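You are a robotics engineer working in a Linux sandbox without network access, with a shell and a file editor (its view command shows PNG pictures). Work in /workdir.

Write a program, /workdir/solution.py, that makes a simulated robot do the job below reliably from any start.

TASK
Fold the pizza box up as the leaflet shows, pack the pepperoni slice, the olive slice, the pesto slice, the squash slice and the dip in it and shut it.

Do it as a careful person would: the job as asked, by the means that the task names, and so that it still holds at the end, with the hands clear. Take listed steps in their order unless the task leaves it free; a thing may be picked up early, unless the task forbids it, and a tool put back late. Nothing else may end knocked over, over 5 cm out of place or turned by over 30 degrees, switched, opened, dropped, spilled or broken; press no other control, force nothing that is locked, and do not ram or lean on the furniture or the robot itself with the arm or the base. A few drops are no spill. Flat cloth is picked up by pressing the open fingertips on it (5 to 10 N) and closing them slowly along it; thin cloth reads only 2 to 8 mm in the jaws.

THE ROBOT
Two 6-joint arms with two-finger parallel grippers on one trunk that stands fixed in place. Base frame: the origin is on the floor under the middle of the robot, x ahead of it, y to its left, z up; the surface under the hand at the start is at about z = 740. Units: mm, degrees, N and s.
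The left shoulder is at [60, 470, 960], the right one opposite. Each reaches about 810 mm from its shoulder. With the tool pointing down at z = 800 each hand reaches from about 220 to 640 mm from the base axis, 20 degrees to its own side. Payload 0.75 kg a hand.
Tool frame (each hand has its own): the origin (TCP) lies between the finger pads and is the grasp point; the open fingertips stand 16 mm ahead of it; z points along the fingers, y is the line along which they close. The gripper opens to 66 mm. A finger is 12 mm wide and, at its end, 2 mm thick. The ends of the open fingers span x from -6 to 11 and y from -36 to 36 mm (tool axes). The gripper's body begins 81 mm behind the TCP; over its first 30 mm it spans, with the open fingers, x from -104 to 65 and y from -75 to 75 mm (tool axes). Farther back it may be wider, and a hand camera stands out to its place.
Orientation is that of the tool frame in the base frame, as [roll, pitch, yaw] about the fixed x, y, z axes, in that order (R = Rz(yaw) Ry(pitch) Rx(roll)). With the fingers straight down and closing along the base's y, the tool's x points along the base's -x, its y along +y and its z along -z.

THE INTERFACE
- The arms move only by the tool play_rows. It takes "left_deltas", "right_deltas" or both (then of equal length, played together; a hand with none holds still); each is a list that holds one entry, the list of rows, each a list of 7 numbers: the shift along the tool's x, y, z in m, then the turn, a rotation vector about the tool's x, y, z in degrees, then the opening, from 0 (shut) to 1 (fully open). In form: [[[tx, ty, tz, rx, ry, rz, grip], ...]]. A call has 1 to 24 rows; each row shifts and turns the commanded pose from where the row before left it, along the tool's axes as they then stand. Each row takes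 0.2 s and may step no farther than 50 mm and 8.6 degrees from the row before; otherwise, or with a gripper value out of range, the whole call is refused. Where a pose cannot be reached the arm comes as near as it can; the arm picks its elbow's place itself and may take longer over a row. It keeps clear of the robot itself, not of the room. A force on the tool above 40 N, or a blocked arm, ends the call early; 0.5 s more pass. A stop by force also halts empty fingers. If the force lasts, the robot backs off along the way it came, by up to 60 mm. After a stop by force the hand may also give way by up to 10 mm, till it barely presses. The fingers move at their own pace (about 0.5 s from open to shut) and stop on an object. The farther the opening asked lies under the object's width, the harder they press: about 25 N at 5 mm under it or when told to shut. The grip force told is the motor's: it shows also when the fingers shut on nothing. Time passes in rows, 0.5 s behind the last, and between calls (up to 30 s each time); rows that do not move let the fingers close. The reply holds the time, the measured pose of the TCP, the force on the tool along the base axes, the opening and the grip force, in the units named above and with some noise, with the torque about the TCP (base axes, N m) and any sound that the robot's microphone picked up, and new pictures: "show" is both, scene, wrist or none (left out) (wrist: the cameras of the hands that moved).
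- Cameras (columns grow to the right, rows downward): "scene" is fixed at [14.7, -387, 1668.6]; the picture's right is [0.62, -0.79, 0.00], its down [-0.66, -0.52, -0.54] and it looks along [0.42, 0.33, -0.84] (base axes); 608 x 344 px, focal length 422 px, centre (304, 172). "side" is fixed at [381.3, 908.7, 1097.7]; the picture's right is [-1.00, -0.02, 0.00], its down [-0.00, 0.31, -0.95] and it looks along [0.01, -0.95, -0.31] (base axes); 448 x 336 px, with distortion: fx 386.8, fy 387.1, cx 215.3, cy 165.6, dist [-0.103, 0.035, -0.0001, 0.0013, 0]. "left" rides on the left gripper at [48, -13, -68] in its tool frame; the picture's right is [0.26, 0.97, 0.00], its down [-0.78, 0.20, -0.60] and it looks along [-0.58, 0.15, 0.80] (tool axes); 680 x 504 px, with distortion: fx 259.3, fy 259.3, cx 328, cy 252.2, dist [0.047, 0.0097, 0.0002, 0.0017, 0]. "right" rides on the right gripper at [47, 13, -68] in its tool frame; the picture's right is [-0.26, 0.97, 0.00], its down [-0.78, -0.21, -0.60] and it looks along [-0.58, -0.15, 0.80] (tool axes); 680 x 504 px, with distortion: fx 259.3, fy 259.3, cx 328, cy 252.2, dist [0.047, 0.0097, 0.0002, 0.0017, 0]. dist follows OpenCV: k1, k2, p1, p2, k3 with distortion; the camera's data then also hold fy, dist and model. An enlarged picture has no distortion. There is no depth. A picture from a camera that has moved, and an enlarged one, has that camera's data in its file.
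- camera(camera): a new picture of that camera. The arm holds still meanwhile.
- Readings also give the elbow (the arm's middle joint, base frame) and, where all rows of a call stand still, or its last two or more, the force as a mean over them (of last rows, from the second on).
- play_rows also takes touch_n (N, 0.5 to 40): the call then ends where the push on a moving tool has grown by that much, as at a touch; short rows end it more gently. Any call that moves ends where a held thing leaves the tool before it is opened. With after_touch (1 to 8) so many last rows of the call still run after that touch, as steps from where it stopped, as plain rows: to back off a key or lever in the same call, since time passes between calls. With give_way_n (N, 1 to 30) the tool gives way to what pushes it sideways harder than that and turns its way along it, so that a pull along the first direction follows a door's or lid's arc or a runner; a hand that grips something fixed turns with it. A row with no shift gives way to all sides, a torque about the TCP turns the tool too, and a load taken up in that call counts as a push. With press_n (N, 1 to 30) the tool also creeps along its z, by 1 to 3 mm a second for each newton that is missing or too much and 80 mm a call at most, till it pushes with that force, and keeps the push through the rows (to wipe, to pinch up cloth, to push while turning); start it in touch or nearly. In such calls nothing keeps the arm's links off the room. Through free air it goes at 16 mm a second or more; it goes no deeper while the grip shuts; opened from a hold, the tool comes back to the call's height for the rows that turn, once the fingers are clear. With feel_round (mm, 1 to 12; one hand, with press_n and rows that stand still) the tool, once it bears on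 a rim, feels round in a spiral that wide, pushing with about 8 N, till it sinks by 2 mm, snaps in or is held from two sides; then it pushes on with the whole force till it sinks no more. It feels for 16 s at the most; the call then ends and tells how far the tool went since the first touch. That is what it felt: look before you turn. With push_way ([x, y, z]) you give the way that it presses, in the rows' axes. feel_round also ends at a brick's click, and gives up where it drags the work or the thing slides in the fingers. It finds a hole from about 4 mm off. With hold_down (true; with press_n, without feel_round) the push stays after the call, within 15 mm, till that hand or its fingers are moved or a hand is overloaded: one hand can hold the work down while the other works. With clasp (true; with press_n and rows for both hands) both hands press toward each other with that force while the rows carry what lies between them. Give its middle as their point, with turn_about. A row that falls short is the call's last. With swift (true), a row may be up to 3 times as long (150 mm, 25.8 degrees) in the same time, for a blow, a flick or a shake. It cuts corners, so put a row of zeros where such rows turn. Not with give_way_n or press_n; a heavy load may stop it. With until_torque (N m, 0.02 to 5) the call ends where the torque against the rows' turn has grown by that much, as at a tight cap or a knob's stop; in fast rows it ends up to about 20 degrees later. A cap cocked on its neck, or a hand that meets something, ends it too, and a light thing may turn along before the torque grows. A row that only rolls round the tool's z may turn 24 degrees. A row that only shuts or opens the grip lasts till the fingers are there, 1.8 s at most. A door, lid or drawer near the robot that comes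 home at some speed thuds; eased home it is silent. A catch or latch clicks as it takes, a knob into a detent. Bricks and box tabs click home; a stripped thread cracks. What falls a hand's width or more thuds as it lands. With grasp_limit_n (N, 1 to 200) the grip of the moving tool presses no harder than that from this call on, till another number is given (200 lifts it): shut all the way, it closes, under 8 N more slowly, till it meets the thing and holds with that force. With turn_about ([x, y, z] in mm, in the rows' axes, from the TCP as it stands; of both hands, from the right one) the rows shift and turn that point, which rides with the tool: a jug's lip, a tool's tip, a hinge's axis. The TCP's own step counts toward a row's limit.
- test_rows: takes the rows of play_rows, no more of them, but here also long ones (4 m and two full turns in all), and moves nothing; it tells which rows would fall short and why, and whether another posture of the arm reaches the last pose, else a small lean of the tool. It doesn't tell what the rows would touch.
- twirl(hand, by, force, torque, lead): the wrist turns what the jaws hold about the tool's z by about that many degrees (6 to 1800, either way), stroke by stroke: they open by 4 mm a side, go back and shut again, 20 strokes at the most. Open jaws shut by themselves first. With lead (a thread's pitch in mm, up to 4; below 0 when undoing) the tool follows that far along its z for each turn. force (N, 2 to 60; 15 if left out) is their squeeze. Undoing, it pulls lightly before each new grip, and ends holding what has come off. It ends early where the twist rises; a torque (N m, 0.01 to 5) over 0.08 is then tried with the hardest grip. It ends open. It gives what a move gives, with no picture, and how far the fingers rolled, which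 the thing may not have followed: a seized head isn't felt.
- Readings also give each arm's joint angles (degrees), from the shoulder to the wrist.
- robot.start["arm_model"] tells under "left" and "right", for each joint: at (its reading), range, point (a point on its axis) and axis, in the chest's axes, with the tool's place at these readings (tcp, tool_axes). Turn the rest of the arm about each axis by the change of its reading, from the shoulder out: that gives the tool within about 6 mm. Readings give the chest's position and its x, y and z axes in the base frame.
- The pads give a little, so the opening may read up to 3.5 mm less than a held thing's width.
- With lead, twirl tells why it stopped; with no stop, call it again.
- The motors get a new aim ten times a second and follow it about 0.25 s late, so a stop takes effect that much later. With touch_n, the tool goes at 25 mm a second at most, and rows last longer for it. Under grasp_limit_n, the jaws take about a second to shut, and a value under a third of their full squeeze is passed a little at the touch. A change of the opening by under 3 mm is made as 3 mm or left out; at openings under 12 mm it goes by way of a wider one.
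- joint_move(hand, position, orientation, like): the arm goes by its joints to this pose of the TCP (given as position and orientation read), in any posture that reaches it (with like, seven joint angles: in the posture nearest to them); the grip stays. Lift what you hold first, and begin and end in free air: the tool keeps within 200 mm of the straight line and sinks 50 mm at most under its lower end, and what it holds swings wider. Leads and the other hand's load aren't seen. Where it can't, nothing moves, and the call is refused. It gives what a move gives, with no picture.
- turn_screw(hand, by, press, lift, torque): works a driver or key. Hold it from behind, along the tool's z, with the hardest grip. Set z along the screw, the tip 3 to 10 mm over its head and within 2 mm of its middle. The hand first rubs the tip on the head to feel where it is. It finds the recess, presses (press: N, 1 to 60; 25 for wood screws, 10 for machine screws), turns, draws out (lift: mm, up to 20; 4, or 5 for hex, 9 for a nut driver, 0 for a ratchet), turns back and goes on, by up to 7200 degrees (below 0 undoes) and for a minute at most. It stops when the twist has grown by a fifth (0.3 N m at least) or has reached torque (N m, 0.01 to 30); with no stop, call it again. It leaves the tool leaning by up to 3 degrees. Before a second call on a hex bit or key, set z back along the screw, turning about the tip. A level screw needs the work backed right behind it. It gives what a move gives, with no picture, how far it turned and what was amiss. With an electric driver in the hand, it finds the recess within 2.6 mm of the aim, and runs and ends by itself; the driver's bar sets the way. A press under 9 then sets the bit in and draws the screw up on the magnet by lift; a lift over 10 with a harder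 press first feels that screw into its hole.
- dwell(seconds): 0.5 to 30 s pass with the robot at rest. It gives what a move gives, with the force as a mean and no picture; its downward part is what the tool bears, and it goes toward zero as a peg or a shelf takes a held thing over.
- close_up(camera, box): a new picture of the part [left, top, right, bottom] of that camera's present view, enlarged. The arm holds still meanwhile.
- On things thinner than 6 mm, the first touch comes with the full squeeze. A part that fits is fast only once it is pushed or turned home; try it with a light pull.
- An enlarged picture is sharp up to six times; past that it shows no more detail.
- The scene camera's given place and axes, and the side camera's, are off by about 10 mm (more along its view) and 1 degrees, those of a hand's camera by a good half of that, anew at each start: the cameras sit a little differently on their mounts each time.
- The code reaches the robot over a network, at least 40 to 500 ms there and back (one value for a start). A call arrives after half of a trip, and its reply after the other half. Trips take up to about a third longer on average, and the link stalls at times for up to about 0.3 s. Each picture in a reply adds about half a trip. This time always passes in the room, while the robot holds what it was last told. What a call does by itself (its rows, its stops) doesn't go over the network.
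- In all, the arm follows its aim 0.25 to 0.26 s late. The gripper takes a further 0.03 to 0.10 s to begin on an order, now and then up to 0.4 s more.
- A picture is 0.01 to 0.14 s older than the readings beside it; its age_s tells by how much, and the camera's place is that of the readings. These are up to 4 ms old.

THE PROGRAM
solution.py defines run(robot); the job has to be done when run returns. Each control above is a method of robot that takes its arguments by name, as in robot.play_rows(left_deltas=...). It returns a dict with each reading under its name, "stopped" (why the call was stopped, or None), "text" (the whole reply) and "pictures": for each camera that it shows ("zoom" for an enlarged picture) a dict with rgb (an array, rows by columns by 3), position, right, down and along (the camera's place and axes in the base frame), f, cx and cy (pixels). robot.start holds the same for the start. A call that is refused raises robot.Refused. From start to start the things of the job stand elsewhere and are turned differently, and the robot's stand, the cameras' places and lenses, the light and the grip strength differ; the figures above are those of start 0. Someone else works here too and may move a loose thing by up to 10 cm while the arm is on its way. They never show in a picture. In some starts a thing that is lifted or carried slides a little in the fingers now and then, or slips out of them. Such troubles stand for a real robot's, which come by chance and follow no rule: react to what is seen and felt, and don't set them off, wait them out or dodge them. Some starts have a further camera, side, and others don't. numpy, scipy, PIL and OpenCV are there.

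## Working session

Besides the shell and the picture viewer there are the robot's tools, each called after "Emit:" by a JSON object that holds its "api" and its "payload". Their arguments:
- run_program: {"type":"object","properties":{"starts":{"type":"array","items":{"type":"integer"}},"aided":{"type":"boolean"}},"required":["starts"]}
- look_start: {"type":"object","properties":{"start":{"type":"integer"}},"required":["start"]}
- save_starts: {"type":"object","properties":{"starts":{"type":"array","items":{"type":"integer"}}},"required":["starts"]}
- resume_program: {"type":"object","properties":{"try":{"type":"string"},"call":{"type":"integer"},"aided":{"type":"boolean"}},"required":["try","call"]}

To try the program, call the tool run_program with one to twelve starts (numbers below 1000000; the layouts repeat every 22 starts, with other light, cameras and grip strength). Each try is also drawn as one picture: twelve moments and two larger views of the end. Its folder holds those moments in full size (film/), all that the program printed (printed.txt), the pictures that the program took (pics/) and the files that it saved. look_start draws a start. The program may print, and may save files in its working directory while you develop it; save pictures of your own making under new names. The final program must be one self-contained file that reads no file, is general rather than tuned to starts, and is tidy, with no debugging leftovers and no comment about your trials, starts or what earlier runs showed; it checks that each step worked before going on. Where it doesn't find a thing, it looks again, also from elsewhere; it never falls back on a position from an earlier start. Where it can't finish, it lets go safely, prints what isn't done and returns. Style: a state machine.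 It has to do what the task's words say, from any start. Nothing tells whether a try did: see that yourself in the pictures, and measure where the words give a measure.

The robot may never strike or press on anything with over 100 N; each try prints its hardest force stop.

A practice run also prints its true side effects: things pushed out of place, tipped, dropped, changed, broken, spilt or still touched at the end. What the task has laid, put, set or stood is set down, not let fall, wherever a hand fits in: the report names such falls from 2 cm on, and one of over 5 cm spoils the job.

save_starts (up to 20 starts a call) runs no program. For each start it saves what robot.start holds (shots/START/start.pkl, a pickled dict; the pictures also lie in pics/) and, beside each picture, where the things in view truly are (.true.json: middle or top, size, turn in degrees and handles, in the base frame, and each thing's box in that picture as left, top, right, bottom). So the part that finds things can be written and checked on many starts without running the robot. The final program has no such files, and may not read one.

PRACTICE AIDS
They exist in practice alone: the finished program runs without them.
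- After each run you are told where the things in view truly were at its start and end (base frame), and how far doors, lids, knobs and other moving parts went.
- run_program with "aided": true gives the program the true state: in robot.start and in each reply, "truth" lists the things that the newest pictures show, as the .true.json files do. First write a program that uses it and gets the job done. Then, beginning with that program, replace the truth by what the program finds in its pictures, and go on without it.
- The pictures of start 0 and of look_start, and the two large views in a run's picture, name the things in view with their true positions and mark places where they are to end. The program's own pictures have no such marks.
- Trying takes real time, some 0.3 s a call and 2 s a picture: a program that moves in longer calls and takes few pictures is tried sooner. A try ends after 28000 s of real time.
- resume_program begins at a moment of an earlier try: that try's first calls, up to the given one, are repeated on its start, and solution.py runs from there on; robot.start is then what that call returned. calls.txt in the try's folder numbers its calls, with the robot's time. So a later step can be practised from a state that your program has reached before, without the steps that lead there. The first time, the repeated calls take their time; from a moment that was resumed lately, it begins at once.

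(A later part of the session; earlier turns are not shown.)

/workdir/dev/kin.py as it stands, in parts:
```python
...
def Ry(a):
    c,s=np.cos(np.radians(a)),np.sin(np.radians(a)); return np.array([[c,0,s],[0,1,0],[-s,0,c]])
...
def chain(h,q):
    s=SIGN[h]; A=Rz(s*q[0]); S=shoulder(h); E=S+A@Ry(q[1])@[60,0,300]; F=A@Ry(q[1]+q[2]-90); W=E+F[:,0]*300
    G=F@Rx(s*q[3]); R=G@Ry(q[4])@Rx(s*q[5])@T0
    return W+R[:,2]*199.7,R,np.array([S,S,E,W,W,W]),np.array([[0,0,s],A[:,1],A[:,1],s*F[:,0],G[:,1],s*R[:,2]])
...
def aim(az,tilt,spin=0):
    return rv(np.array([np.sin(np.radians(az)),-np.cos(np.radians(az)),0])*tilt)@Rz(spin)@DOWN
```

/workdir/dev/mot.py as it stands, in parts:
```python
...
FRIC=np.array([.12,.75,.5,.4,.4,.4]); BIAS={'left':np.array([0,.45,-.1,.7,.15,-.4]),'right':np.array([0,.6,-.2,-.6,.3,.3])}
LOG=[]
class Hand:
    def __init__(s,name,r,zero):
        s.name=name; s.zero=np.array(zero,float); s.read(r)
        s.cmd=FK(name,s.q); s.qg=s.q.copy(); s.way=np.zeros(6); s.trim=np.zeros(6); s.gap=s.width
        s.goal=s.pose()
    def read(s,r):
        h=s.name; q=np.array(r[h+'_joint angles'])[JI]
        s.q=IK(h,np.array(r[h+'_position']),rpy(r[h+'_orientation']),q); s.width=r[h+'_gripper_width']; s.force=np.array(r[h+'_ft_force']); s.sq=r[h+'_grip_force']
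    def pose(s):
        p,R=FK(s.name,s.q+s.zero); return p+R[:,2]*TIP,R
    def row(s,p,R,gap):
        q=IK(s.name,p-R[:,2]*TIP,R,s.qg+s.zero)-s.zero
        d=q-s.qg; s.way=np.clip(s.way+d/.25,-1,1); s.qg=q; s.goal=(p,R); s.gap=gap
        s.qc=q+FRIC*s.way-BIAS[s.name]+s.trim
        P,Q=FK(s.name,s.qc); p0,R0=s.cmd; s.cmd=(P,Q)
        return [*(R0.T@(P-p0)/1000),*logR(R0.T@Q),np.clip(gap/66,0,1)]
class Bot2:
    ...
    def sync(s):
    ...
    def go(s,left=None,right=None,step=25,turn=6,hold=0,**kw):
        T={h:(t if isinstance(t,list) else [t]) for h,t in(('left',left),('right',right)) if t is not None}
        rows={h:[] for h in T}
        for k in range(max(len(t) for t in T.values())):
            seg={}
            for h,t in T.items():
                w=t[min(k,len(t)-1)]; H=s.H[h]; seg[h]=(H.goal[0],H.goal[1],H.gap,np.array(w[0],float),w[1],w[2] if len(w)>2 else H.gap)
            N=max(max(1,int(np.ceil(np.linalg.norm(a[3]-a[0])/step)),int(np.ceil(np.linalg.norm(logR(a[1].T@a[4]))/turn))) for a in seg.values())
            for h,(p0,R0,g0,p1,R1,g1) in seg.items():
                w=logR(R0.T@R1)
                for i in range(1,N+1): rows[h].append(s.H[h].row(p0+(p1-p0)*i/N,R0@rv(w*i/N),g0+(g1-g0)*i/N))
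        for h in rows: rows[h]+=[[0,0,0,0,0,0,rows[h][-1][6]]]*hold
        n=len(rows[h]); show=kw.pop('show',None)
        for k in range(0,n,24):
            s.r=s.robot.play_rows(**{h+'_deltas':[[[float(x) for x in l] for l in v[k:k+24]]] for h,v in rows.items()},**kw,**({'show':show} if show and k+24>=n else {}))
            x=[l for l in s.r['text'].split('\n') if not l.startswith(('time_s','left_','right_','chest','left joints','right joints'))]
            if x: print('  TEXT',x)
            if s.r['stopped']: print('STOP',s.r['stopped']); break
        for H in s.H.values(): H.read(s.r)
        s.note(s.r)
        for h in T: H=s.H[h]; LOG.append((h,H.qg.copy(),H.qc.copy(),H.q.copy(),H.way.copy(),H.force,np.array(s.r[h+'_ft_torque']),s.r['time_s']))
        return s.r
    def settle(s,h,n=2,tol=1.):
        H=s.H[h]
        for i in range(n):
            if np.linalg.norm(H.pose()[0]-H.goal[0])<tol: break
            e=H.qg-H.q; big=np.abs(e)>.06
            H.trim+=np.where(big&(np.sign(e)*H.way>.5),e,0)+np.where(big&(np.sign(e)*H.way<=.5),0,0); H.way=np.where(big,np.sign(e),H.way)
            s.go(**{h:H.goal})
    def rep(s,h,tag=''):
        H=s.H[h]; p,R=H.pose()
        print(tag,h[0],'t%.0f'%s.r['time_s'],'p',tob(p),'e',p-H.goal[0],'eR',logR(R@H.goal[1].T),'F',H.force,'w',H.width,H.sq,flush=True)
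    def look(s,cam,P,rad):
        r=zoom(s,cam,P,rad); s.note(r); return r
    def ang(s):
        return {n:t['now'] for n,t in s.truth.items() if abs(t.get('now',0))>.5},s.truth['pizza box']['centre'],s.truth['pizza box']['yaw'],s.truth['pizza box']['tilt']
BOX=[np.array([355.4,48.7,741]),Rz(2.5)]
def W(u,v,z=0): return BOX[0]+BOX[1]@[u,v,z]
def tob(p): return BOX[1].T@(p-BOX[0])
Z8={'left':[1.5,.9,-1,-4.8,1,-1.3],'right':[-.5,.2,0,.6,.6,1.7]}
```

View /workdir/runs/013_start8/film.png

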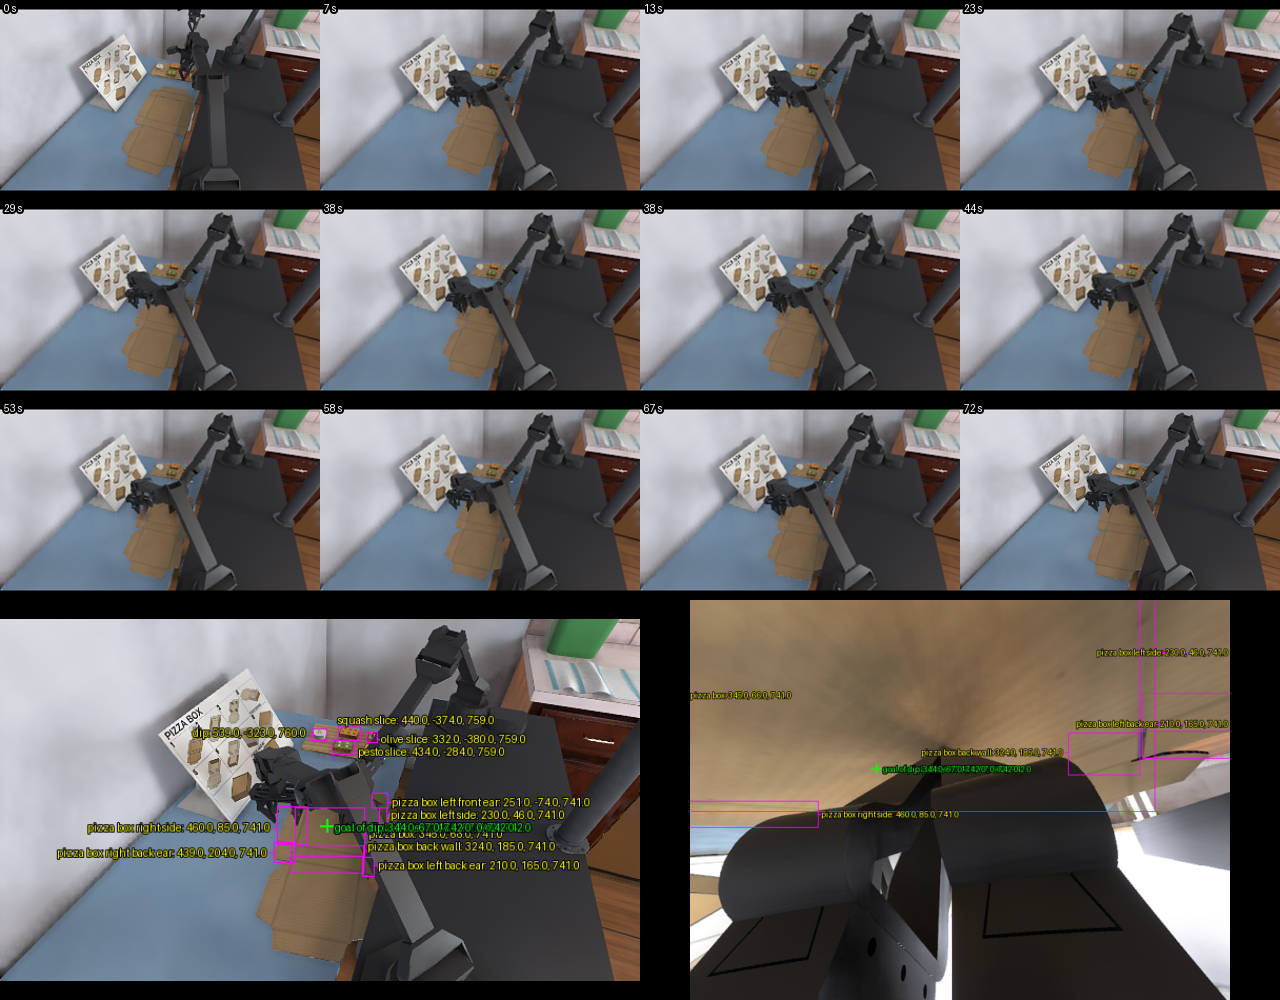

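```bash
cd /workdir; cat runs/009_start8/printed.txt | cut -c1-200 | head -40; echo; cat runs/012_start8/printed.txt | cut -c1-200 | head -30; cat dev/mont.py
```

```text
 l t10 p [111.9  66.5  -1.3] e [ 1.1 -3.4  4.7] eR [-0.3  0.  -0.2] F [-2.9  3.6 10.1] w 65.5 0.1
closed l t14 p [115.6  66.7  -1.8] e [ 4.7 -3.1  4.2] eR [-0.7 -0.5 -0.2] F [-1.5  2.2  9.4] w 51.7 4.2
-1 51.7 4.0 ({'right side': 2.5}, [356.0, 49.0, 741.0], 3.0, 0)
3 51.7 3.8 ({'right side': 6.1}, [356.0, 49.0, 741.0], 3.0, 0)
10 50.3 0.1 ({}, [357.0, 49.0, 741.0], 3.0, 0)
({}, [354.0, 49.0, 741.0], 3.0, 0)
 l t26 p [111.4  72.2  -1.4] e [0.3 2.2 4.6] eR [ 0.5 -0.   0.4] F [-8.5  6.5 14.2] w 64.6 0.0
closed l t29 p [114.6  71.7  -1.6] e [3.5 1.8 4.4] eR [-0.  -0.4  0.4] F [-11.1   9.9  11.4] w 52.5 6.8
-1 51.3 3.6 ({'right side': 1.8}, [355.0, 48.0, 741.0], 3.0, 0)
3 51.3 3.6 ({'right side': 5.9}, [355.0, 48.0, 741.0], 3.0, 0)
10 50.0 0.0 ({}, [355.0, 48.0, 741.0], 3.0, 0)
({}, [353.0, 48.0, 741.0], 3.0, 0)
 l t41 p [109.6  69.7   0.7] e [-1.4 -0.4  6.7] eR [0.2 1.  0.7] F [-17.3  13.7  17.6] w 63.9 0.1
closed l t44 p [116.3  69.8  -0.4] e [5.3 0.  5.6] eR [-0.4 -0.1  0.8] F [-3.6  3.8 10.8] w 50.3 0.0
-1 50.7 0.2 ({}, [353.0, 48.0, 741.0], 3.0, 0)
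3 50.7 0.4 ({}, [353.0, 48.0, 741.0], 3.0, 0)
10 50.5 0.0 ({}, [354.0, 47.0, 741.0], 3.0, 0)
({}, [352.0, 47.0, 741.0], 3.0, 0)

 l t10 p [110.3  69.2  -1. ] e [-1.7 -0.8  5. ] eR [0.3 0.7 0.6] F [-13.8  12.1  14.4] w 64.8 0.1
50.8 0.1 ({}, [355.0, 49.0, 741.0], 3.0, 0) [-8.2  7.6  6.1]
50.7 0.0 ({}, [356.0, 48.0, 741.0], 3.0, 0)
({}, [352.0, 48.0, 741.0], 2.0, 0)
({}, [352.0, 48.0, 741.0], 2.0, 0)
 l t22 p [111.7  69.7  -1.3] e [-0.3 -0.3  4.7] eR [-0.2  0.   0.5] F [-9.5  6.3 10.4] w 65.3 0.0
55.1 0.0 ({}, [352.0, 48.0, 741.0], 2.0, 0) [-10.8   9.    4.2]
51.9 0.1 ({}, [352.0, 48.0, 741.0], 2.0, 0)
({}, [350.0, 48.0, 741.0], 2.0, 0)
({}, [350.0, 48.0, 741.0], 2.0, 0)
 l t34 p [115.2  68.1  -1.1] e [ 3.2 -1.8  4.9] eR [ 0.2 -0.7  0.6] F [-8.1  8.2 10.5] w 65.5 0.3
53.4 0.8 ({}, [350.0, 48.0, 741.0], 2.0, 0) [-10.2   8.9   7.3]
50.0 0.0 ({}, [350.0, 48.0, 741.0], 2.0, 0)
({}, [347.0, 48.0, 741.0], 3.0, 0)
({}, [346.0, 48.0, 741.0], 3.0, 0)
import sys,glob
from PIL import Image, ImageDraw
# usage: mont.py run cols width idx...
run=glob.glob(f'/workdir/runs/{int(sys.argv[1]):03d}_*')[0]; cols=int(sys.argv[2]); w=int(sys.argv[3])
fs=[]
for a in sys.argv[4:]:
    if '-' in a:
        x,y=a.split('-'); 
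        for i in range(int(x),int(y)+1): fs+=sorted(glob.glob(f'{run}/pics/{i:03d}_*.png'))
    elif a.isdigit(): fs+=sorted(glob.glob(f'{run}/pics/{int(a):03d}_*.png'))
    else: fs+=sorted(glob.glob(f'{run}/{a}'))
ims=[Image.open(f).convert('RGB') for f in fs]
ims=[im.resize((w,int(im.height*w/im.width)),Image.LANCZOS) for im in ims]
h=max(im.height for im in ims); rows=(len(ims)+cols-1)//cols
W=Image.new('RGB',(cols*w,rows*h))
for i,(im,f) in enumerate(zip(ims,fs)):
    ImageDraw.Draw(im).text((3,3),f.split('/')[-1][:-4],fill=(255,255,0)); W.paste(im,((i%cols)*w,(i//cols)*h))
W.save('/tmp/m.png'); print(W.size,len(ims))
```

View /tmp/m.png

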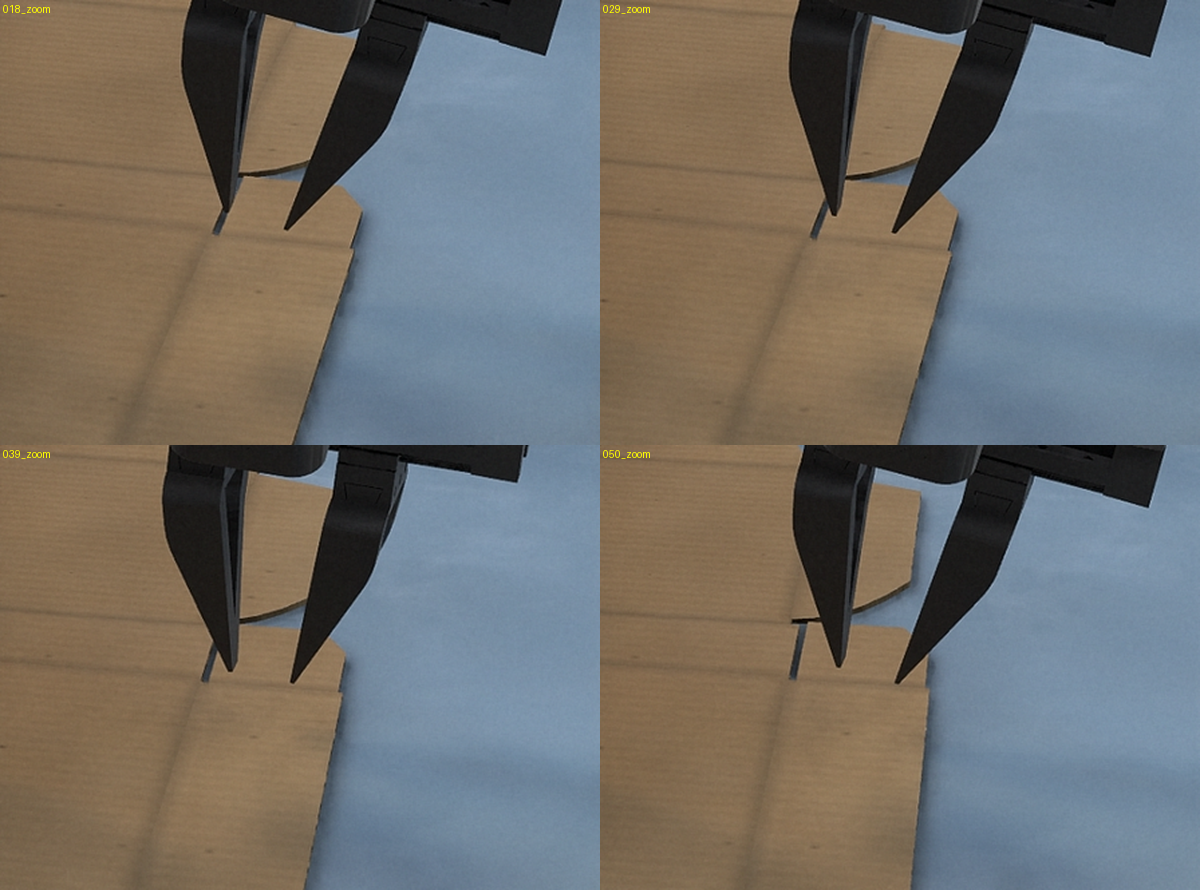

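```bash
cd /workdir/dev; cat > e5.py <<'EOF'
def run(robot):
    b=Bot2(robot,Z8); L=b.H['left']; Rh=b.H['right']; B=BOX[1]
    RH=aim(70,35,70)
    b.go(left=(W(40,170,150),aim(0,0,-90),66),right=(W(0,-100,100),RH,66))
    V=45
    fo=lambda u,v,z,R,g=66:(W(u,v,z)-R[:,1]*g/2,R,g)
    A=lambda:b.truth['right side']['now']
    def tip():
        p,R=L.pose(); return tob(p+R[:,1]*L.width/2)
    R1=B@Ry(10)@aim(0,0,-90)
    b.go(left=fo(147,V,25,R1),right=(W(-25,20,25),RH,0)); b.settle('left'); b.settle('right')
    b.go(right=(W(-28,14,-16),RH,0),step=8); b.rep('right')
    for lim,pre in ((8,4),(14,4),(5,2)):
        R1=BOX[1]@Ry(pre)@aim(0,0,-90); b.sync()
        b.go(left=fo(145,V,25,R1)); b.settle('left')
        b.go(left=fo(144,V,-5,R1),step=8,grasp_limit_n=lim); print('down',tip())
        p=L.goal[0]-BOX[1]@[lim*.5,0,0]
        b.go(left=(p,R1,10),hold=4); print('shut',tip(),L.width,L.sq,A(),b.ang()[1:])
        if L.width<12: 
            b.go(left=(p+[0,0,26],R1,66)); continue
        w=L.way.copy()
        for k in range(1,30):
            q=p+[0,0,1.5*k]; L.way=np.clip(L.way,-1,1)
            global FRIC
            F0=FRIC; 
            L.trim=FRIC*w*max(0,1-k/8); FRIC=FRIC*0
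            b.go(left=(q,R1,10)); FRIC=F0; L.trim*=0
            print(k,tip(),L.width,L.sq,A(),b.truth['pizza box']['centre'],b.truth['pizza box']['tilt'])
            if L.width<12: break
        b.look('side',W(110,V,20),50)
        b.go(left=(q+[6,0,10],R1,66),hold=3); print(b.ang())
        if A()>3: break
    pickle.dump(LOG,open('LOG.pkl','wb'))
EOF
cat lib0.py kin.py mot.py e5.py > ../solution.py
```

```text
(no output)
```

Emit:
{"api": "run_program", "payload": {"starts": [8], "aided": true}}

```text
start 8: the program ran to its end; ended at 55 s after 41 calls; force stops 0; side effects: pizza is still touched; picture: runs/014_start8/film.png
truly, at the start (base frame, mm): pizza box middle [355.0, 49.0, 741.0], turned 3.0 degrees; pepperoni slice middle [326.0, -290.0, 759.0], turned -89.0 degrees; pizza box inside top [355.0, 50.0, 742.0], turned 3.0 degrees; olive slice middle [332.0, -380.0, 759.0], turned -88.0 degrees; pesto slice middle [434.0, -284.0, 759.0], turned -84.0 degrees; squash slice middle [440.0, -374.0, 759.0], turned -88.0 degrees; dip middle [539.0, -323.0, 760.0], turned -87.0 degrees; pizza box left front ear middle [245.0, -78.0, 741.0], turned to -0.0 degrees (shut 90.0, open 0.0); pizza box front wall middle [361.0, -72.0, 741.0], turned to -0.0 degrees (shut 90.0, open 0.0); pizza box left side middle [239.0, 44.0, 741.0], turned to 0.0 degrees (shut 90.0, open 0.0); pizza box wall top middle [362.0, -100.0, 741.0], turned to -0.0 degrees (shut 90.0, open 0.0); pizza box inner wall middle [363.0, -128.0, 741.0], turned to -0.0 degrees (shut 90.0, open 0.0); pizza box right front ear middle [477.0, -68.0, 741.0], turned to -0.0 degrees (shut 90.0, open 0.0); pizza box right side middle [472.0, 54.0, 741.0], turned to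 0.0 degrees (shut 90.0, open 0.0); pizza box left back ear middle [234.0, 164.0, 741.0], turned to 0.0 degrees (shut 90.0, open 0.0); pizza box back wall middle [350.0, 170.0, 741.0], turned to -0.0 degrees (shut 90.0, open 0.0)
truly, at the end (base frame, mm): pizza box middle [348.0, 63.0, 741.0], turned 9.0 degrees; pepperoni slice middle [326.0, -290.0, 759.0], turned -89.0 degrees; pizza box inside top [347.0, 65.0, 742.0], turned 9.0 degrees; olive slice middle [332.0, -380.0, 759.0], turned -88.0 degrees; pesto slice middle [434.0, -284.0, 759.0], turned -84.0 degrees; squash slice middle [440.0, -374.0, 759.0], turned -88.0 degrees; dip middle [539.0, -323.0, 760.0], turned -87.0 degrees; pizza box right side middle [463.0, 81.0, 742.0], turned to 0.8 degrees (shut 90.0, open 0.0); pizza box right back ear middle [445.0, 200.0, 742.0], turned to 0.0 degrees (shut 90.0, open 0.0); pizza box left side middle [232.0, 46.0, 741.0], turned to 0.0 degrees (shut 90.0, open 0.0); pizza box back wall middle [329.0, 183.0, 741.0], turned to 0.0 degrees (shut 90.0, open 0.0); pizza box front wall middle [366.0, -57.0, 741.0], turned to 0.0 degrees (shut 90.0, open 0.0); pizza box left back ear middle [214.0, 165.0, 741.0], turned to 0.0 degrees (shut 90.0, open 0.0); pizza box left front ear middle [251.0, -75.0, 741.0], turned to 0.0 degrees (shut 90.0, open 0.0); pizza box wall top middle [370.0, -84.0, 741.0], turned to -0.0 degrees (shut 90.0, open 0.0); pizza box right front ear middle [481.0, -40.0, 742.0], turned to 0.0 degrees (shut 90.0, open 0.0)
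truly, parts that move: pizza box left front ear turns from 90 (shut) to 0 (open) degrees: -0 at the start, -0 to -0 on the way, 0 at the end; pizza box front wall turns from 90 (shut) to 0 (open) degrees: -0 at the start, -0 to -0 on the way, 0 at the end; pizza box left side turns from 90 (shut) to 0 (open) degrees: 0 at the start, 0 to 0 on the way, 0 at the end; pizza box wall top turns from 90 (shut) to 0 (open) degrees: -0 at the start, -0 to -0 on the way, -0 at the end; pizza box inner wall turns from 90 (shut) to 0 (open) degrees: -0 at the start, -0 to -0 on the way, -0 at the end; pizza box right front ear turns from 90 (shut) to 0 (open) degrees: -0 at the start, -0 to -0 on the way, 0 at the end; pizza box right side turns from 90 (shut) to 0 (open) degrees: 0 at the start, 0 to 6.9 on the way, 0.8 at the end; pizza box left back ear turns from 90 (shut) to 0 (open) degrees: 0 at the start, 0 to 0 on the way, 0 at the end
 r t13 p [-24.8  21.3   4.1] e [ 2.9  7.4 20.1] eR [ 1.7 -1.3  0.1] F [ -6.1 -11.   23.1] w 0.0 23.1
down [143.8  44.2  -0.6]
shut [139.3  50.3  -0.8] 49.8 2.2 1.1 ([357.0, 55.0, 741.0], 3.0, 0)
1 [138.4  54.9   0.1] 38.8 3.1 1.2 [357.0, 55.0, 741.0] 0
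2 [117.1  42.7   1. ] 23.6 0.1 0.7 [357.0, 55.0, 741.0] 0
3 [111.   43.    1.6] 11.7 0.0 0.7 [357.0, 55.0, 741.0] 0
({'right side': 0.7}, [357.0, 56.0, 741.0], 3.0, 0)
down [145.6  44.5  -2. ]
shut [137.1  52.   -1.3] 40.0 2.7 2.1 ([355.0, 58.0, 741.0], 5.0, 0)
1 [132.9  57.3   0.4] 23.5 4.4 4.1 [352.0, 60.0, 741.0] 0
2 [131.8  58.4   2.9] 16.0 7.9 6.9 [351.0, 60.0, 741.0] 0
3 [130.8  60.    3.6] 11.6 5.1 6.4 [350.0, 61.0, 741.0] 0
({}, [350.0, 61.0, 741.0], 7.0, 0)
down [143.7  44.5  -2.7]
shut [140.8  44.   -2.4] 61.9 4.2 0.6 ([350.0, 61.0, 741.0], 7.0, 0)
1 [140.9  44.1  -2.2] 61.5 2.4 0.7 [350.0, 61.0, 741.0] 0
2 [140.3  46.5  -1.6] 52.9 2.6 1.2 [350.0, 61.0, 741.0] 0
3 [138.4  50.3  -0.9] 41.8 3.5 1.9 [349.0, 62.0, 741.0] 0
4 [136.8  52.3   0.5] 36.7 3.5 3.3 [348.0, 63.0, 741.0] 0
5 [136.6  52.6   1. ] 36.7 3.0 3.9 [348.0, 63.0, 741.0] 0
6 [136.8  52.5   1.8] 36.7 3.3 4.8 [348.0, 63.0, 741.0] 0
7 [122.2  45.    2.1] 26.9 0.0 0.8 [347.0, 63.0, 741.0] 0
8 [113.   47.1   2.5] 11.7 0.1 0.8 [347.0, 63.0, 741.0] 0
({'right side': 0.8}, [348.0, 63.0, 741.0], 9.0, 0)
```

```bash
cd /workdir/dev
python3 - <<'EOF'
s=open('mot.py').read()
s=s.replace("LOG=[]\n","LOG=[]\nKP=np.radians([43,265,227,78,37,10.4])\n")
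s=s.replace("s.goal=s.pose()\n","s.goal=s.pose(); s.load=np.zeros(3)\n")
s=s.replace("def row(s,p,R,gap):","def row(s,p,R,gap,load):")
s=s.replace("s.qc=q+FRIC*s.way-BIAS[s.name]+s.trim","_,_,PP,AA=chain(s.name,q+s.zero); s.load=load\n        s.qc=q+FRIC*s.way-BIAS[s.name]+s.trim+(np.cross(p-PP,load)*AA).sum(1)/1000/KP")
s=s.replace("w[2] if len(w)>2 else H.gap)","w[2] if len(w)>2 else H.gap,H.load,np.array(w[3],float) if len(w)>3 else np.zeros(3))")
s=s.replace("for h,(p0,R0,g0,p1,R1,g1) in seg.items():","for h,(p0,R0,g0,p1,R1,g1,f0,f1) in seg.items():")
s=s.replace("g0+(g1-g0)*i/N))","g0+(g1-g0)*i/N,f0+(f1-f0)*i/N))")
s=s.replace("N=max(max(1,","N=max(max(1,int(np.ceil(np.linalg.norm(a[7]-a[6])/5)),")
s=s.replace("    def row(","""    def push(s):
        _,_,PP,AA=chain(s.name,s.q+s.zero); tau=(s.qc-FRIC*s.way+BIAS[s.name]-s.trim-s.q)*KP
        J=np.cross(AA,s.pose()[0]-PP)/1000; w=1/np.array([.1,2,2,.5,.3,.1])
        return np.linalg.lstsq(J*w[:,None],tau*w,rcond=None)[0]
    def row(""")
open('mot.py','w').write(s)
EOF
cat > e6.py <<'EOF'
def run(robot):
    b=Bot2(robot,Z8); L=b.H['left']
    b.go(left=(W(40,170,150),aim(0,0,-90),66))
    V=60
    A=lambda:b.truth['right side']['now']
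    RR=lambda a:BOX[1]@Ry(a)@aim(0,0,-90)
    fo=lambda u,z,a,g,P=0:(W(u,V,z)-RR(a)[:,1]*g/2,RR(a),g,[0,0,-P])
    fi=lambda u,z,a,g,gc,P=0:(W(u,V,z)+RR(a)[:,1]*g/2,RR(a),gc,[0,0,-P])
    def st(tag):
        p,R=L.pose(); y=R[:,1]*L.width/2
        print(tag,'o',tob(p+y),'i',tob(p-y),L.width,L.sq,'A',A(),L.push(),b.truth['pizza box']['centre'][:2],flush=True)
    for P,ge in ((18,47),(24,46),(18,48)):
        b.go(left=fo(146,20,5,66)); b.settle('left')
        b.go(left=[fo(146,-1,5,66),fo(146,-1,5,66,5),fo(140,-1,5,66,5)],step=6); st('touch')
        b.go(left=fo(140,-1,5,66,P)); st('press')
        b.go(left=[fo(140,max(-1,1+(66-19*k/7)*np.sin(np.radians(-(5-k*.8)))),5-k*.8,66-(66-ge)*k/7,P) for k in range(1,8)],hold=1); st('scan')
        b.sync()
        if L.sq>2:
            g=L.width; u=141.6-g
            for a in (-4,-8,-13,-20,-30):
                b.go(left=fi(u,1,a,g,ge,P),turn=3); st(a)
                if L.sq<1: break
            b.look('side',W(110,V,20),50)
        p,R=L.goal
        b.go(left=(p,R,66),hold=2); b.go(left=(p+[0,0,50],R,66)); print(b.ang()); b.sync()
        if A()>3: break
    pickle.dump(LOG,open('LOG.pkl','wb'))
EOF
cat lib0.py kin.py mot.py e6.py > ../solution.py
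```

```text
(no output)
```

Emit:
{"api": "run_program", "payload": {"starts": [8], "aided": true}}

```text
start 8: the program ran to its end; ended at 25 s after 14 calls; force stops 0; side effects: none; picture: runs/015_start8/film.png
truly, at the start (base frame, mm): pizza box middle [355.0, 49.0, 741.0], turned 3.0 degrees; pepperoni slice middle [326.0, -290.0, 759.0], turned -89.0 degrees; pizza box inside top [355.0, 50.0, 742.0], turned 3.0 degrees; olive slice middle [332.0, -380.0, 759.0], turned -88.0 degrees; pesto slice middle [434.0, -284.0, 759.0], turned -84.0 degrees; squash slice middle [440.0, -374.0, 759.0], turned -88.0 degrees; dip middle [539.0, -323.0, 760.0], turned -87.0 degrees; pizza box left front ear middle [245.0, -78.0, 741.0], turned to -0.0 degrees (shut 90.0, open 0.0); pizza box front wall middle [361.0, -72.0, 741.0], turned to -0.0 degrees (shut 90.0, open 0.0); pizza box left side middle [239.0, 44.0, 741.0], turned to 0.0 degrees (shut 90.0, open 0.0); pizza box wall top middle [362.0, -100.0, 741.0], turned to -0.0 degrees (shut 90.0, open 0.0); pizza box inner wall middle [363.0, -128.0, 741.0], turned to -0.0 degrees (shut 90.0, open 0.0); pizza box right front ear middle [477.0, -68.0, 741.0], turned to -0.0 degrees (shut 90.0, open 0.0); pizza box right side middle [472.0, 54.0, 741.0], turned to 0.0 degrees (shut 90.0, open 0.0); pizza box left back ear middle [234.0, 164.0, 741.0], turned to 0.0 degrees (shut 90.0, open 0.0); pizza box back wall middle [350.0, 170.0, 741.0], turned to -0.0 degrees (shut 90.0, open 0.0)
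truly, at the end (base frame, mm): pizza box middle [353.0, 49.0, 741.0], turned 2.0 degrees; pepperoni slice middle [326.0, -290.0, 759.0], turned -89.0 degrees; pizza box inside top [353.0, 51.0, 742.0], turned 2.0 degrees; olive slice middle [332.0, -380.0, 759.0], turned -88.0 degrees; pesto slice middle [434.0, -284.0, 759.0], turned -84.0 degrees; squash slice middle [440.0, -374.0, 759.0], turned -88.0 degrees; dip middle [539.0, -323.0, 760.0], turned -87.0 degrees; pizza box right side middle [469.0, 54.0, 743.0], turned to 4.8 degrees (shut 90.0, open 0.0); pizza box right back ear middle [464.0, 174.0, 743.0], turned to 0.0 degrees (shut 90.0, open 0.0); pizza box back wall middle [347.0, 170.0, 741.0], turned to 0.0 degrees (shut 90.0, open 0.0); pizza box right front ear middle [474.0, -68.0, 743.0], turned to -0.0 degrees (shut 90.0, open 0.0); pizza box right lid wing middle [449.0, 295.0, 741.0], turned to 0.0 degrees (shut 90.0, open 0.0); pizza box front wall middle [358.0, -72.0, 741.0], turned to 0.1 degrees (shut 90.0, open 0.0); pizza box lid middle [342.0, 286.0, 741.0], turned to -0.0 degrees (shut 90.0, open 0.0); pizza box left side middle [236.0, 44.0, 741.0], turned to 0.0 degrees (shut 90.0, open 0.0); pizza box left back ear middle [231.0, 164.0, 741.0], turned to 0.0 degrees (shut 90.0, open 0.0)
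truly, parts that move: pizza box left front ear turns from 90 (shut) to 0 (open) degrees: -0 at the start, -0 to -0 on the way, -0 at the end; pizza box front wall turns from 90 (shut) to 0 (open) degrees: -0 at the start, -0 to 0.1 on the way, 0.1 at the end; pizza box left side turns from 90 (shut) to 0 (open) degrees: 0 at the start, 0 to 0 on the way, 0 at the end; pizza box wall top turns from 90 (shut) to 0 (open) degrees: -0 at the start, -0 to -0 on the way, 0 at the end; pizza box inner wall turns from 90 (shut) to 0 (open) degrees: -0 at the start, -0 to -0 on the way, -0 at the end; pizza box right front ear turns from 90 (shut) to 0 (open) degrees: -0 at the start, -0 to -0 on the way, -0 at the end; pizza box right side turns from 90 (shut) to 0 (open) degrees: 0 at the start, 0 to 22 on the way, 4.8 at the end; pizza box left back ear turns from 90 (shut) to 0 (open) degrees: 0 at the start, 0 to 0 on the way, 0 at the end
touch o [145.8  61.3  -2.8] i [80.  61.3  2.2] 66.0 0.2 A 0.0 [-1.3  0.4 -2.4] [355.0, 49.0]
press o [145.7  61.3  -3.1] i [79.9 61.2  1.8] 66.0 0.1 A 0.0 [ -1.8   0.9 -14.7] [355.0, 49.0]
scan o [140.3  62.   -1. ] i [88.3 61.6 -0.8] 52.0 14.9 A 2.5 [  1.2  -1.3 -17.5] [355.0, 49.0]
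-4 o [140.3  61.5   2.8] i [88.5 61.2 -0.4] 51.9 14.1 A 6.3 [  1.3  -1.1 -17.8] [355.0, 49.0]
-8 o [139.6  61.5   6. ] i [89.8 61.2 -0.4] 50.2 9.0 A 9.9 [  0.8  -1.  -17. ] [355.0, 49.0]
-13 o [138.5  61.3  11. ] i [89.7 61.1  0.1] 50.0 8.9 A 15.1 [  0.8  -0.8 -17.5] [355.0, 49.0]
-20 o [136.6  61.4  16.6] i [89.9 61.1  0. ] 49.6 7.9 A 22.0 [  0.9  -0.9 -16.9] [355.0, 49.0]
-30 o [130.9  61.4  23.2] i [90.8 60.9  0.5] 46.1 0.1 A 4.8 [  0.8  -0.7 -16. ] [355.0, 49.0]
({'right side': 4.8}, [353.0, 49.0, 741.0], 2.0, 0)
```

```bash
cd /workdir/dev
cat > e7.py <<'EOF'
def run(robot):
    b=Bot2(robot,Z8); L=b.H['left']; Rh=b.H['right']
    b.go(left=(W(40,170,150),aim(0,0,-90),66))
    V=60
    A=lambda:b.truth['right side']['now']
    RR=lambda a:BOX[1]@Ry(a)@aim(0,0,-90)
    fo=lambda u,z,a,g,P=0,H=0:(W(u,V,z)-RR(a)[:,1]*g/2,RR(a),g,BOX[1]@[-H,0,-P])
    fi=lambda u,z,a,g,gc,P=0:(W(u,V,z)+RR(a)[:,1]*g/2,RR(a),gc,[0,0,-P])
    def st(tag):
        p,R=L.pose(); y=R[:,1]*L.width/2
        print(tag,'o',tob(p+y),L.width,L.sq,'A',A(),L.push(),b.truth['pizza box']['centre'][:2],flush=True)
    for P,ge in ((22,47),):
        b.go(left=fo(146,20,5,66)); b.settle('left')
        b.go(left=[fo(146,-1,5,66),fo(146,-1,5,66,5),fo(143,-1,5,66,5),fo(143,-1,5,66,P)]+[fo(140,max(-1,1+(66-19*k/7)*np.sin(np.radians(-(5-k*.8)))),5-k*.8,66-(66-ge)*k/7,P) for k in range(1,8)],hold=1,step=6); st('scan')
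        g=L.width; u=141.6-g
        for a in (-15,-22,-26,-30,-34,-40):
            b.go(left=fi(u,1,a,g,ge-(3 if a<-20 else 0),P),turn=4); st(a)
            if L.sq<1: break
        p,R=L.goal
        b.go(left=(p,R,66),hold=2); b.go(left=(p+[0,0,50],R,66)); print(b.ang()); b.sync()
    RH=aim(70,35,70)
    b.go(left=fo(160,50,15,66),right=(W(0,-100,100),RH,66))
    b.go(left=fo(155,15,15,66),right=[(W(-25,20,25),RH,0)]); b.settle('left')
    b.go(right=[(W(-25,20,4),RH,0),(W(-25,20,4),RH,0,[0,0,-22])],step=8); b.sync()
    be=np.radians(67); d=np.array([np.cos(be),np.sin(be)])
    def tip(t,F=3.):
        t=np.radians(t); e=np.array([np.cos(t),np.sin(t)])
        if t<be: E=[91.3,0]+50.3*e; T=E-d*min((E[1]+1)/d[1],4+21*t/be)
        else: T=[91.3,0]+27*e+[1.,0]
        f=F*np.array([-e[1],e[0]])-e*max(0,1-t/be)*3
        return fo(T[0],T[1],15,66,-f[1],-f[0])
    for t in (25,45,60,75,90,100,110,120,135):
        a0=A(); w=tip(a0); z=tob(w[0]+w[1][:,1]*33)[2]
        b.go(left=[fo(152,z,15,66,3*(z<1))],step=8)
        b.go(left=[fo(tob(w[0]+w[1][:,1]*33)[0]+2,z,15,66,3*(z<1))]+[tip(x) for x in np.linspace(a0,t,int((t-a0)/6)+2)],step=8); st(t)
        if t in (25,90,135): b.look('side',W(110,V,20),50)
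        z=tob(L.goal[0]+L.goal[1][:,1]*33)[2]
        b.go(left=fo(152,z,15,66)); st('   back'); b.sync()
    robot.dwell(seconds=20); b.look('side',W(110,V,20),80); print(b.ang())
    pickle.dump(LOG,open('LOG.pkl','wb'))
EOF
cat lib0.py kin.py mot.py e7.py > ../solution.py
```

```text
(no output)
```

Emit:
{"api": "run_program", "payload": {"starts": [8], "aided": true}}

```text
start 8: the program ran to its end; ended at 109 s after 44 calls; force stops 0; side effects: pizza is still touched; picture: runs/016_start8/film.png
truly, at the start (base frame, mm): pizza box middle [355.0, 49.0, 741.0], turned 3.0 degrees; pepperoni slice middle [326.0, -290.0, 759.0], turned -89.0 degrees; pizza box inside top [355.0, 50.0, 742.0], turned 3.0 degrees; olive slice middle [332.0, -380.0, 759.0], turned -88.0 degrees; pesto slice middle [434.0, -284.0, 759.0], turned -84.0 degrees; squash slice middle [440.0, -374.0, 759.0], turned -88.0 degrees; dip middle [539.0, -323.0, 760.0], turned -87.0 degrees; pizza box left front ear middle [245.0, -78.0, 741.0], turned to -0.0 degrees (shut 90.0, open 0.0); pizza box front wall middle [361.0, -72.0, 741.0], turned to -0.0 degrees (shut 90.0, open 0.0); pizza box left side middle [239.0, 44.0, 741.0], turned to 0.0 degrees (shut 90.0, open 0.0); pizza box wall top middle [362.0, -100.0, 741.0], turned to -0.0 degrees (shut 90.0, open 0.0); pizza box inner wall middle [363.0, -128.0, 741.0], turned to -0.0 degrees (shut 90.0, open 0.0); pizza box right front ear middle [477.0, -68.0, 741.0], turned to -0.0 degrees (shut 90.0, open 0.0); pizza box right side middle [472.0, 54.0, 741.0], turned to 0.0 degrees (shut 90.0, open 0.0); pizza box left back ear middle [234.0, 164.0, 741.0], turned to 0.0 degrees (shut 90.0, open 0.0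); pizza box back wall middle [350.0, 170.0, 741.0], turned to -0.0 degrees (shut 90.0, open 0.0)
truly, at the end (base frame, mm): pizza box middle [348.0, 50.0, 741.0], turned 4.0 degrees; pepperoni slice middle [326.0, -290.0, 759.0], turned -89.0 degrees; pizza box inside top [348.0, 51.0, 742.0], turned 4.0 degrees; olive slice middle [332.0, -380.0, 759.0], turned -88.0 degrees; pesto slice middle [434.0, -284.0, 759.0], turned -84.0 degrees; squash slice middle [440.0, -374.0, 759.0], turned -88.0 degrees; dip middle [539.0, -323.0, 760.0], turned -87.0 degrees; pizza box right side middle [448.0, 56.0, 765.0], turned to 68.1 degrees (shut 90.0, open 0.0); pizza box right back ear middle [440.0, 176.0, 765.0], turned to 0.0 degrees (shut 90.0, open 0.0); pizza box left side middle [232.0, 42.0, 741.0], turned to 0.0 degrees (shut 90.0, open 0.0); pizza box back wall middle [340.0, 170.0, 741.0], turned to 0.0 degrees (shut 90.0, open 0.0); pizza box front wall middle [356.0, -71.0, 741.0], turned to 0.0 degrees (shut 90.0, open 0.0); pizza box left back ear middle [224.0, 162.0, 741.0], turned to 0.0 degrees (shut 90.0, open 0.0); pizza box left front ear middle [240.0, -80.0, 741.0], turned to 0.0 degrees (shut 90.0, open 0.0); pizza box wall top middle [358.0, -99.0, 741.0], turned to -0.0 degrees (shut 90.0, open 0.0); pizza box right front ear middle [456.0, -65.0, 765.0], turned to 0.0 degrees (shut 90.0, open 0.0)
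truly, parts that move: pizza box left front ear turns from 90 (shut) to 0 (open) degrees: -0 at the start, -0 to -0 on the way, 0 at the end; pizza box front wall turns from 90 (shut) to 0 (open) degrees: -0 at the start, -0 to -0 on the way, 0 at the end; pizza box left side turns from 90 (shut) to 0 (open) degrees: 0 at the start, 0 to 0 on the way, 0 at the end; pizza box wall top turns from 90 (shut) to 0 (open) degrees: -0 at the start, -0 to -0 on the way, -0 at the end; pizza box inner wall turns from 90 (shut) to 0 (open) degrees: -0 at the start, -0 to -0 on the way, -0 at the end; pizza box right front ear turns from 90 (shut) to 0 (open) degrees: -0 at the start, -0 to -0 on the way, 0 at the end; pizza box right side turns from 90 (shut) to 0 (open) degrees: 0 at the start, 0 to 125.6 on the way, 68.1 at the end; pizza box left back ear turns from 90 (shut) to 0 (open) degrees: 0 at the start, 0 to 0 on the way, 0 at the end
scan o [140.7  61.8  -0.5] 51.9 14.3 A 2.2 [  0.   -0.2 -21. ] [356.0, 49.0]
-15 o [134.9  61.6  11.3] 46.1 0.1 A 0.4 [  1.6  -1.2 -21.6] [355.0, 49.0]
({}, [351.0, 50.0, 741.0], 3.0, 0)
25 o [117.7  47.1  11.2] 66.0 0.1 A 0.8 [-0.6  1.3  0.6] [350.0, 50.0]
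   back o [154.4  63.8  13.7] 66.0 0.2 A 0.8 [-1.4  0.4 -2. ] [350.0, 50.0]
45 o [105.6  49.6  19.2] 66.0 0.1 A 6.0 [-0.8  1.3  0.7] [349.0, 50.0]
   back o [154.3  62.1  22.5] 66.0 0.0 A 6.0 [-0.3 -0.2 -2. ] [349.0, 50.0]
60 o [108.7  61.3  26.3] 66.0 0.0 A 62.5 [-3.2 -0.2 -1.8] [349.0, 50.0]
   back o [154.4  62.6  27.5] 66.0 0.0 A 28.9 [-1.   0.5 -2.2] [349.0, 50.0]
75 o [98.3 59.8 29.7] 66.0 0.4 A 77.6 [-3.7  0.8 -1.6] [349.0, 50.0]
   back o [153.7  62.3  29.4] 66.0 0.0 A 37.2 [-0.4  0.  -1.6] [349.0, 50.0]
90 o [88.7 57.  28.7] 66.0 0.4 A 95.0 [-3.3  1.2 -0.9] [349.0, 50.0]
   back o [155.1  62.2  31. ] 66.0 0.0 A 48.0 [-0.7  0.2 -1.8] [349.0, 50.0]
100 o [84.4 57.2 27.8] 66.0 0.2 A 104.0 [-3.2  0.9 -1.4] [348.0, 50.0]
   back o [155.2  63.   31.2] 66.0 0.0 A 52.8 [-1.2  0.3 -2.5] [348.0, 50.0]
110 o [80.7 58.4 27.9] 66.0 0.1 A 111.4 [-3.1  0.8 -2.4] [348.0, 50.0]
   back o [154.   62.6  30.4] 66.0 0.1 A 57.5 [-1.5  1.  -2.2] [348.0, 50.0]
120 o [77.6 58.4 25.5] 66.0 0.0 A 118.0 [-3.1  0.8 -2.7] [348.0, 50.0]
   back o [155.5  63.1  25.9] 66.0 0.0 A 62.1 [ 0.  -0.6 -1.2] [348.0, 50.0]
135 o [74.  59.3 23.5] 66.0 0.0 A 125.6 [-2.2 -0.1 -5.6] [348.0, 50.0]
   back o [155.6  61.9  22.5] 66.0 0.0 A 68.1 [-0.5 -0.2 -2. ] [348.0, 50.0]
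({'right side': 68.1}, [348.0, 50.0, 741.0], 4.0, 0)
```

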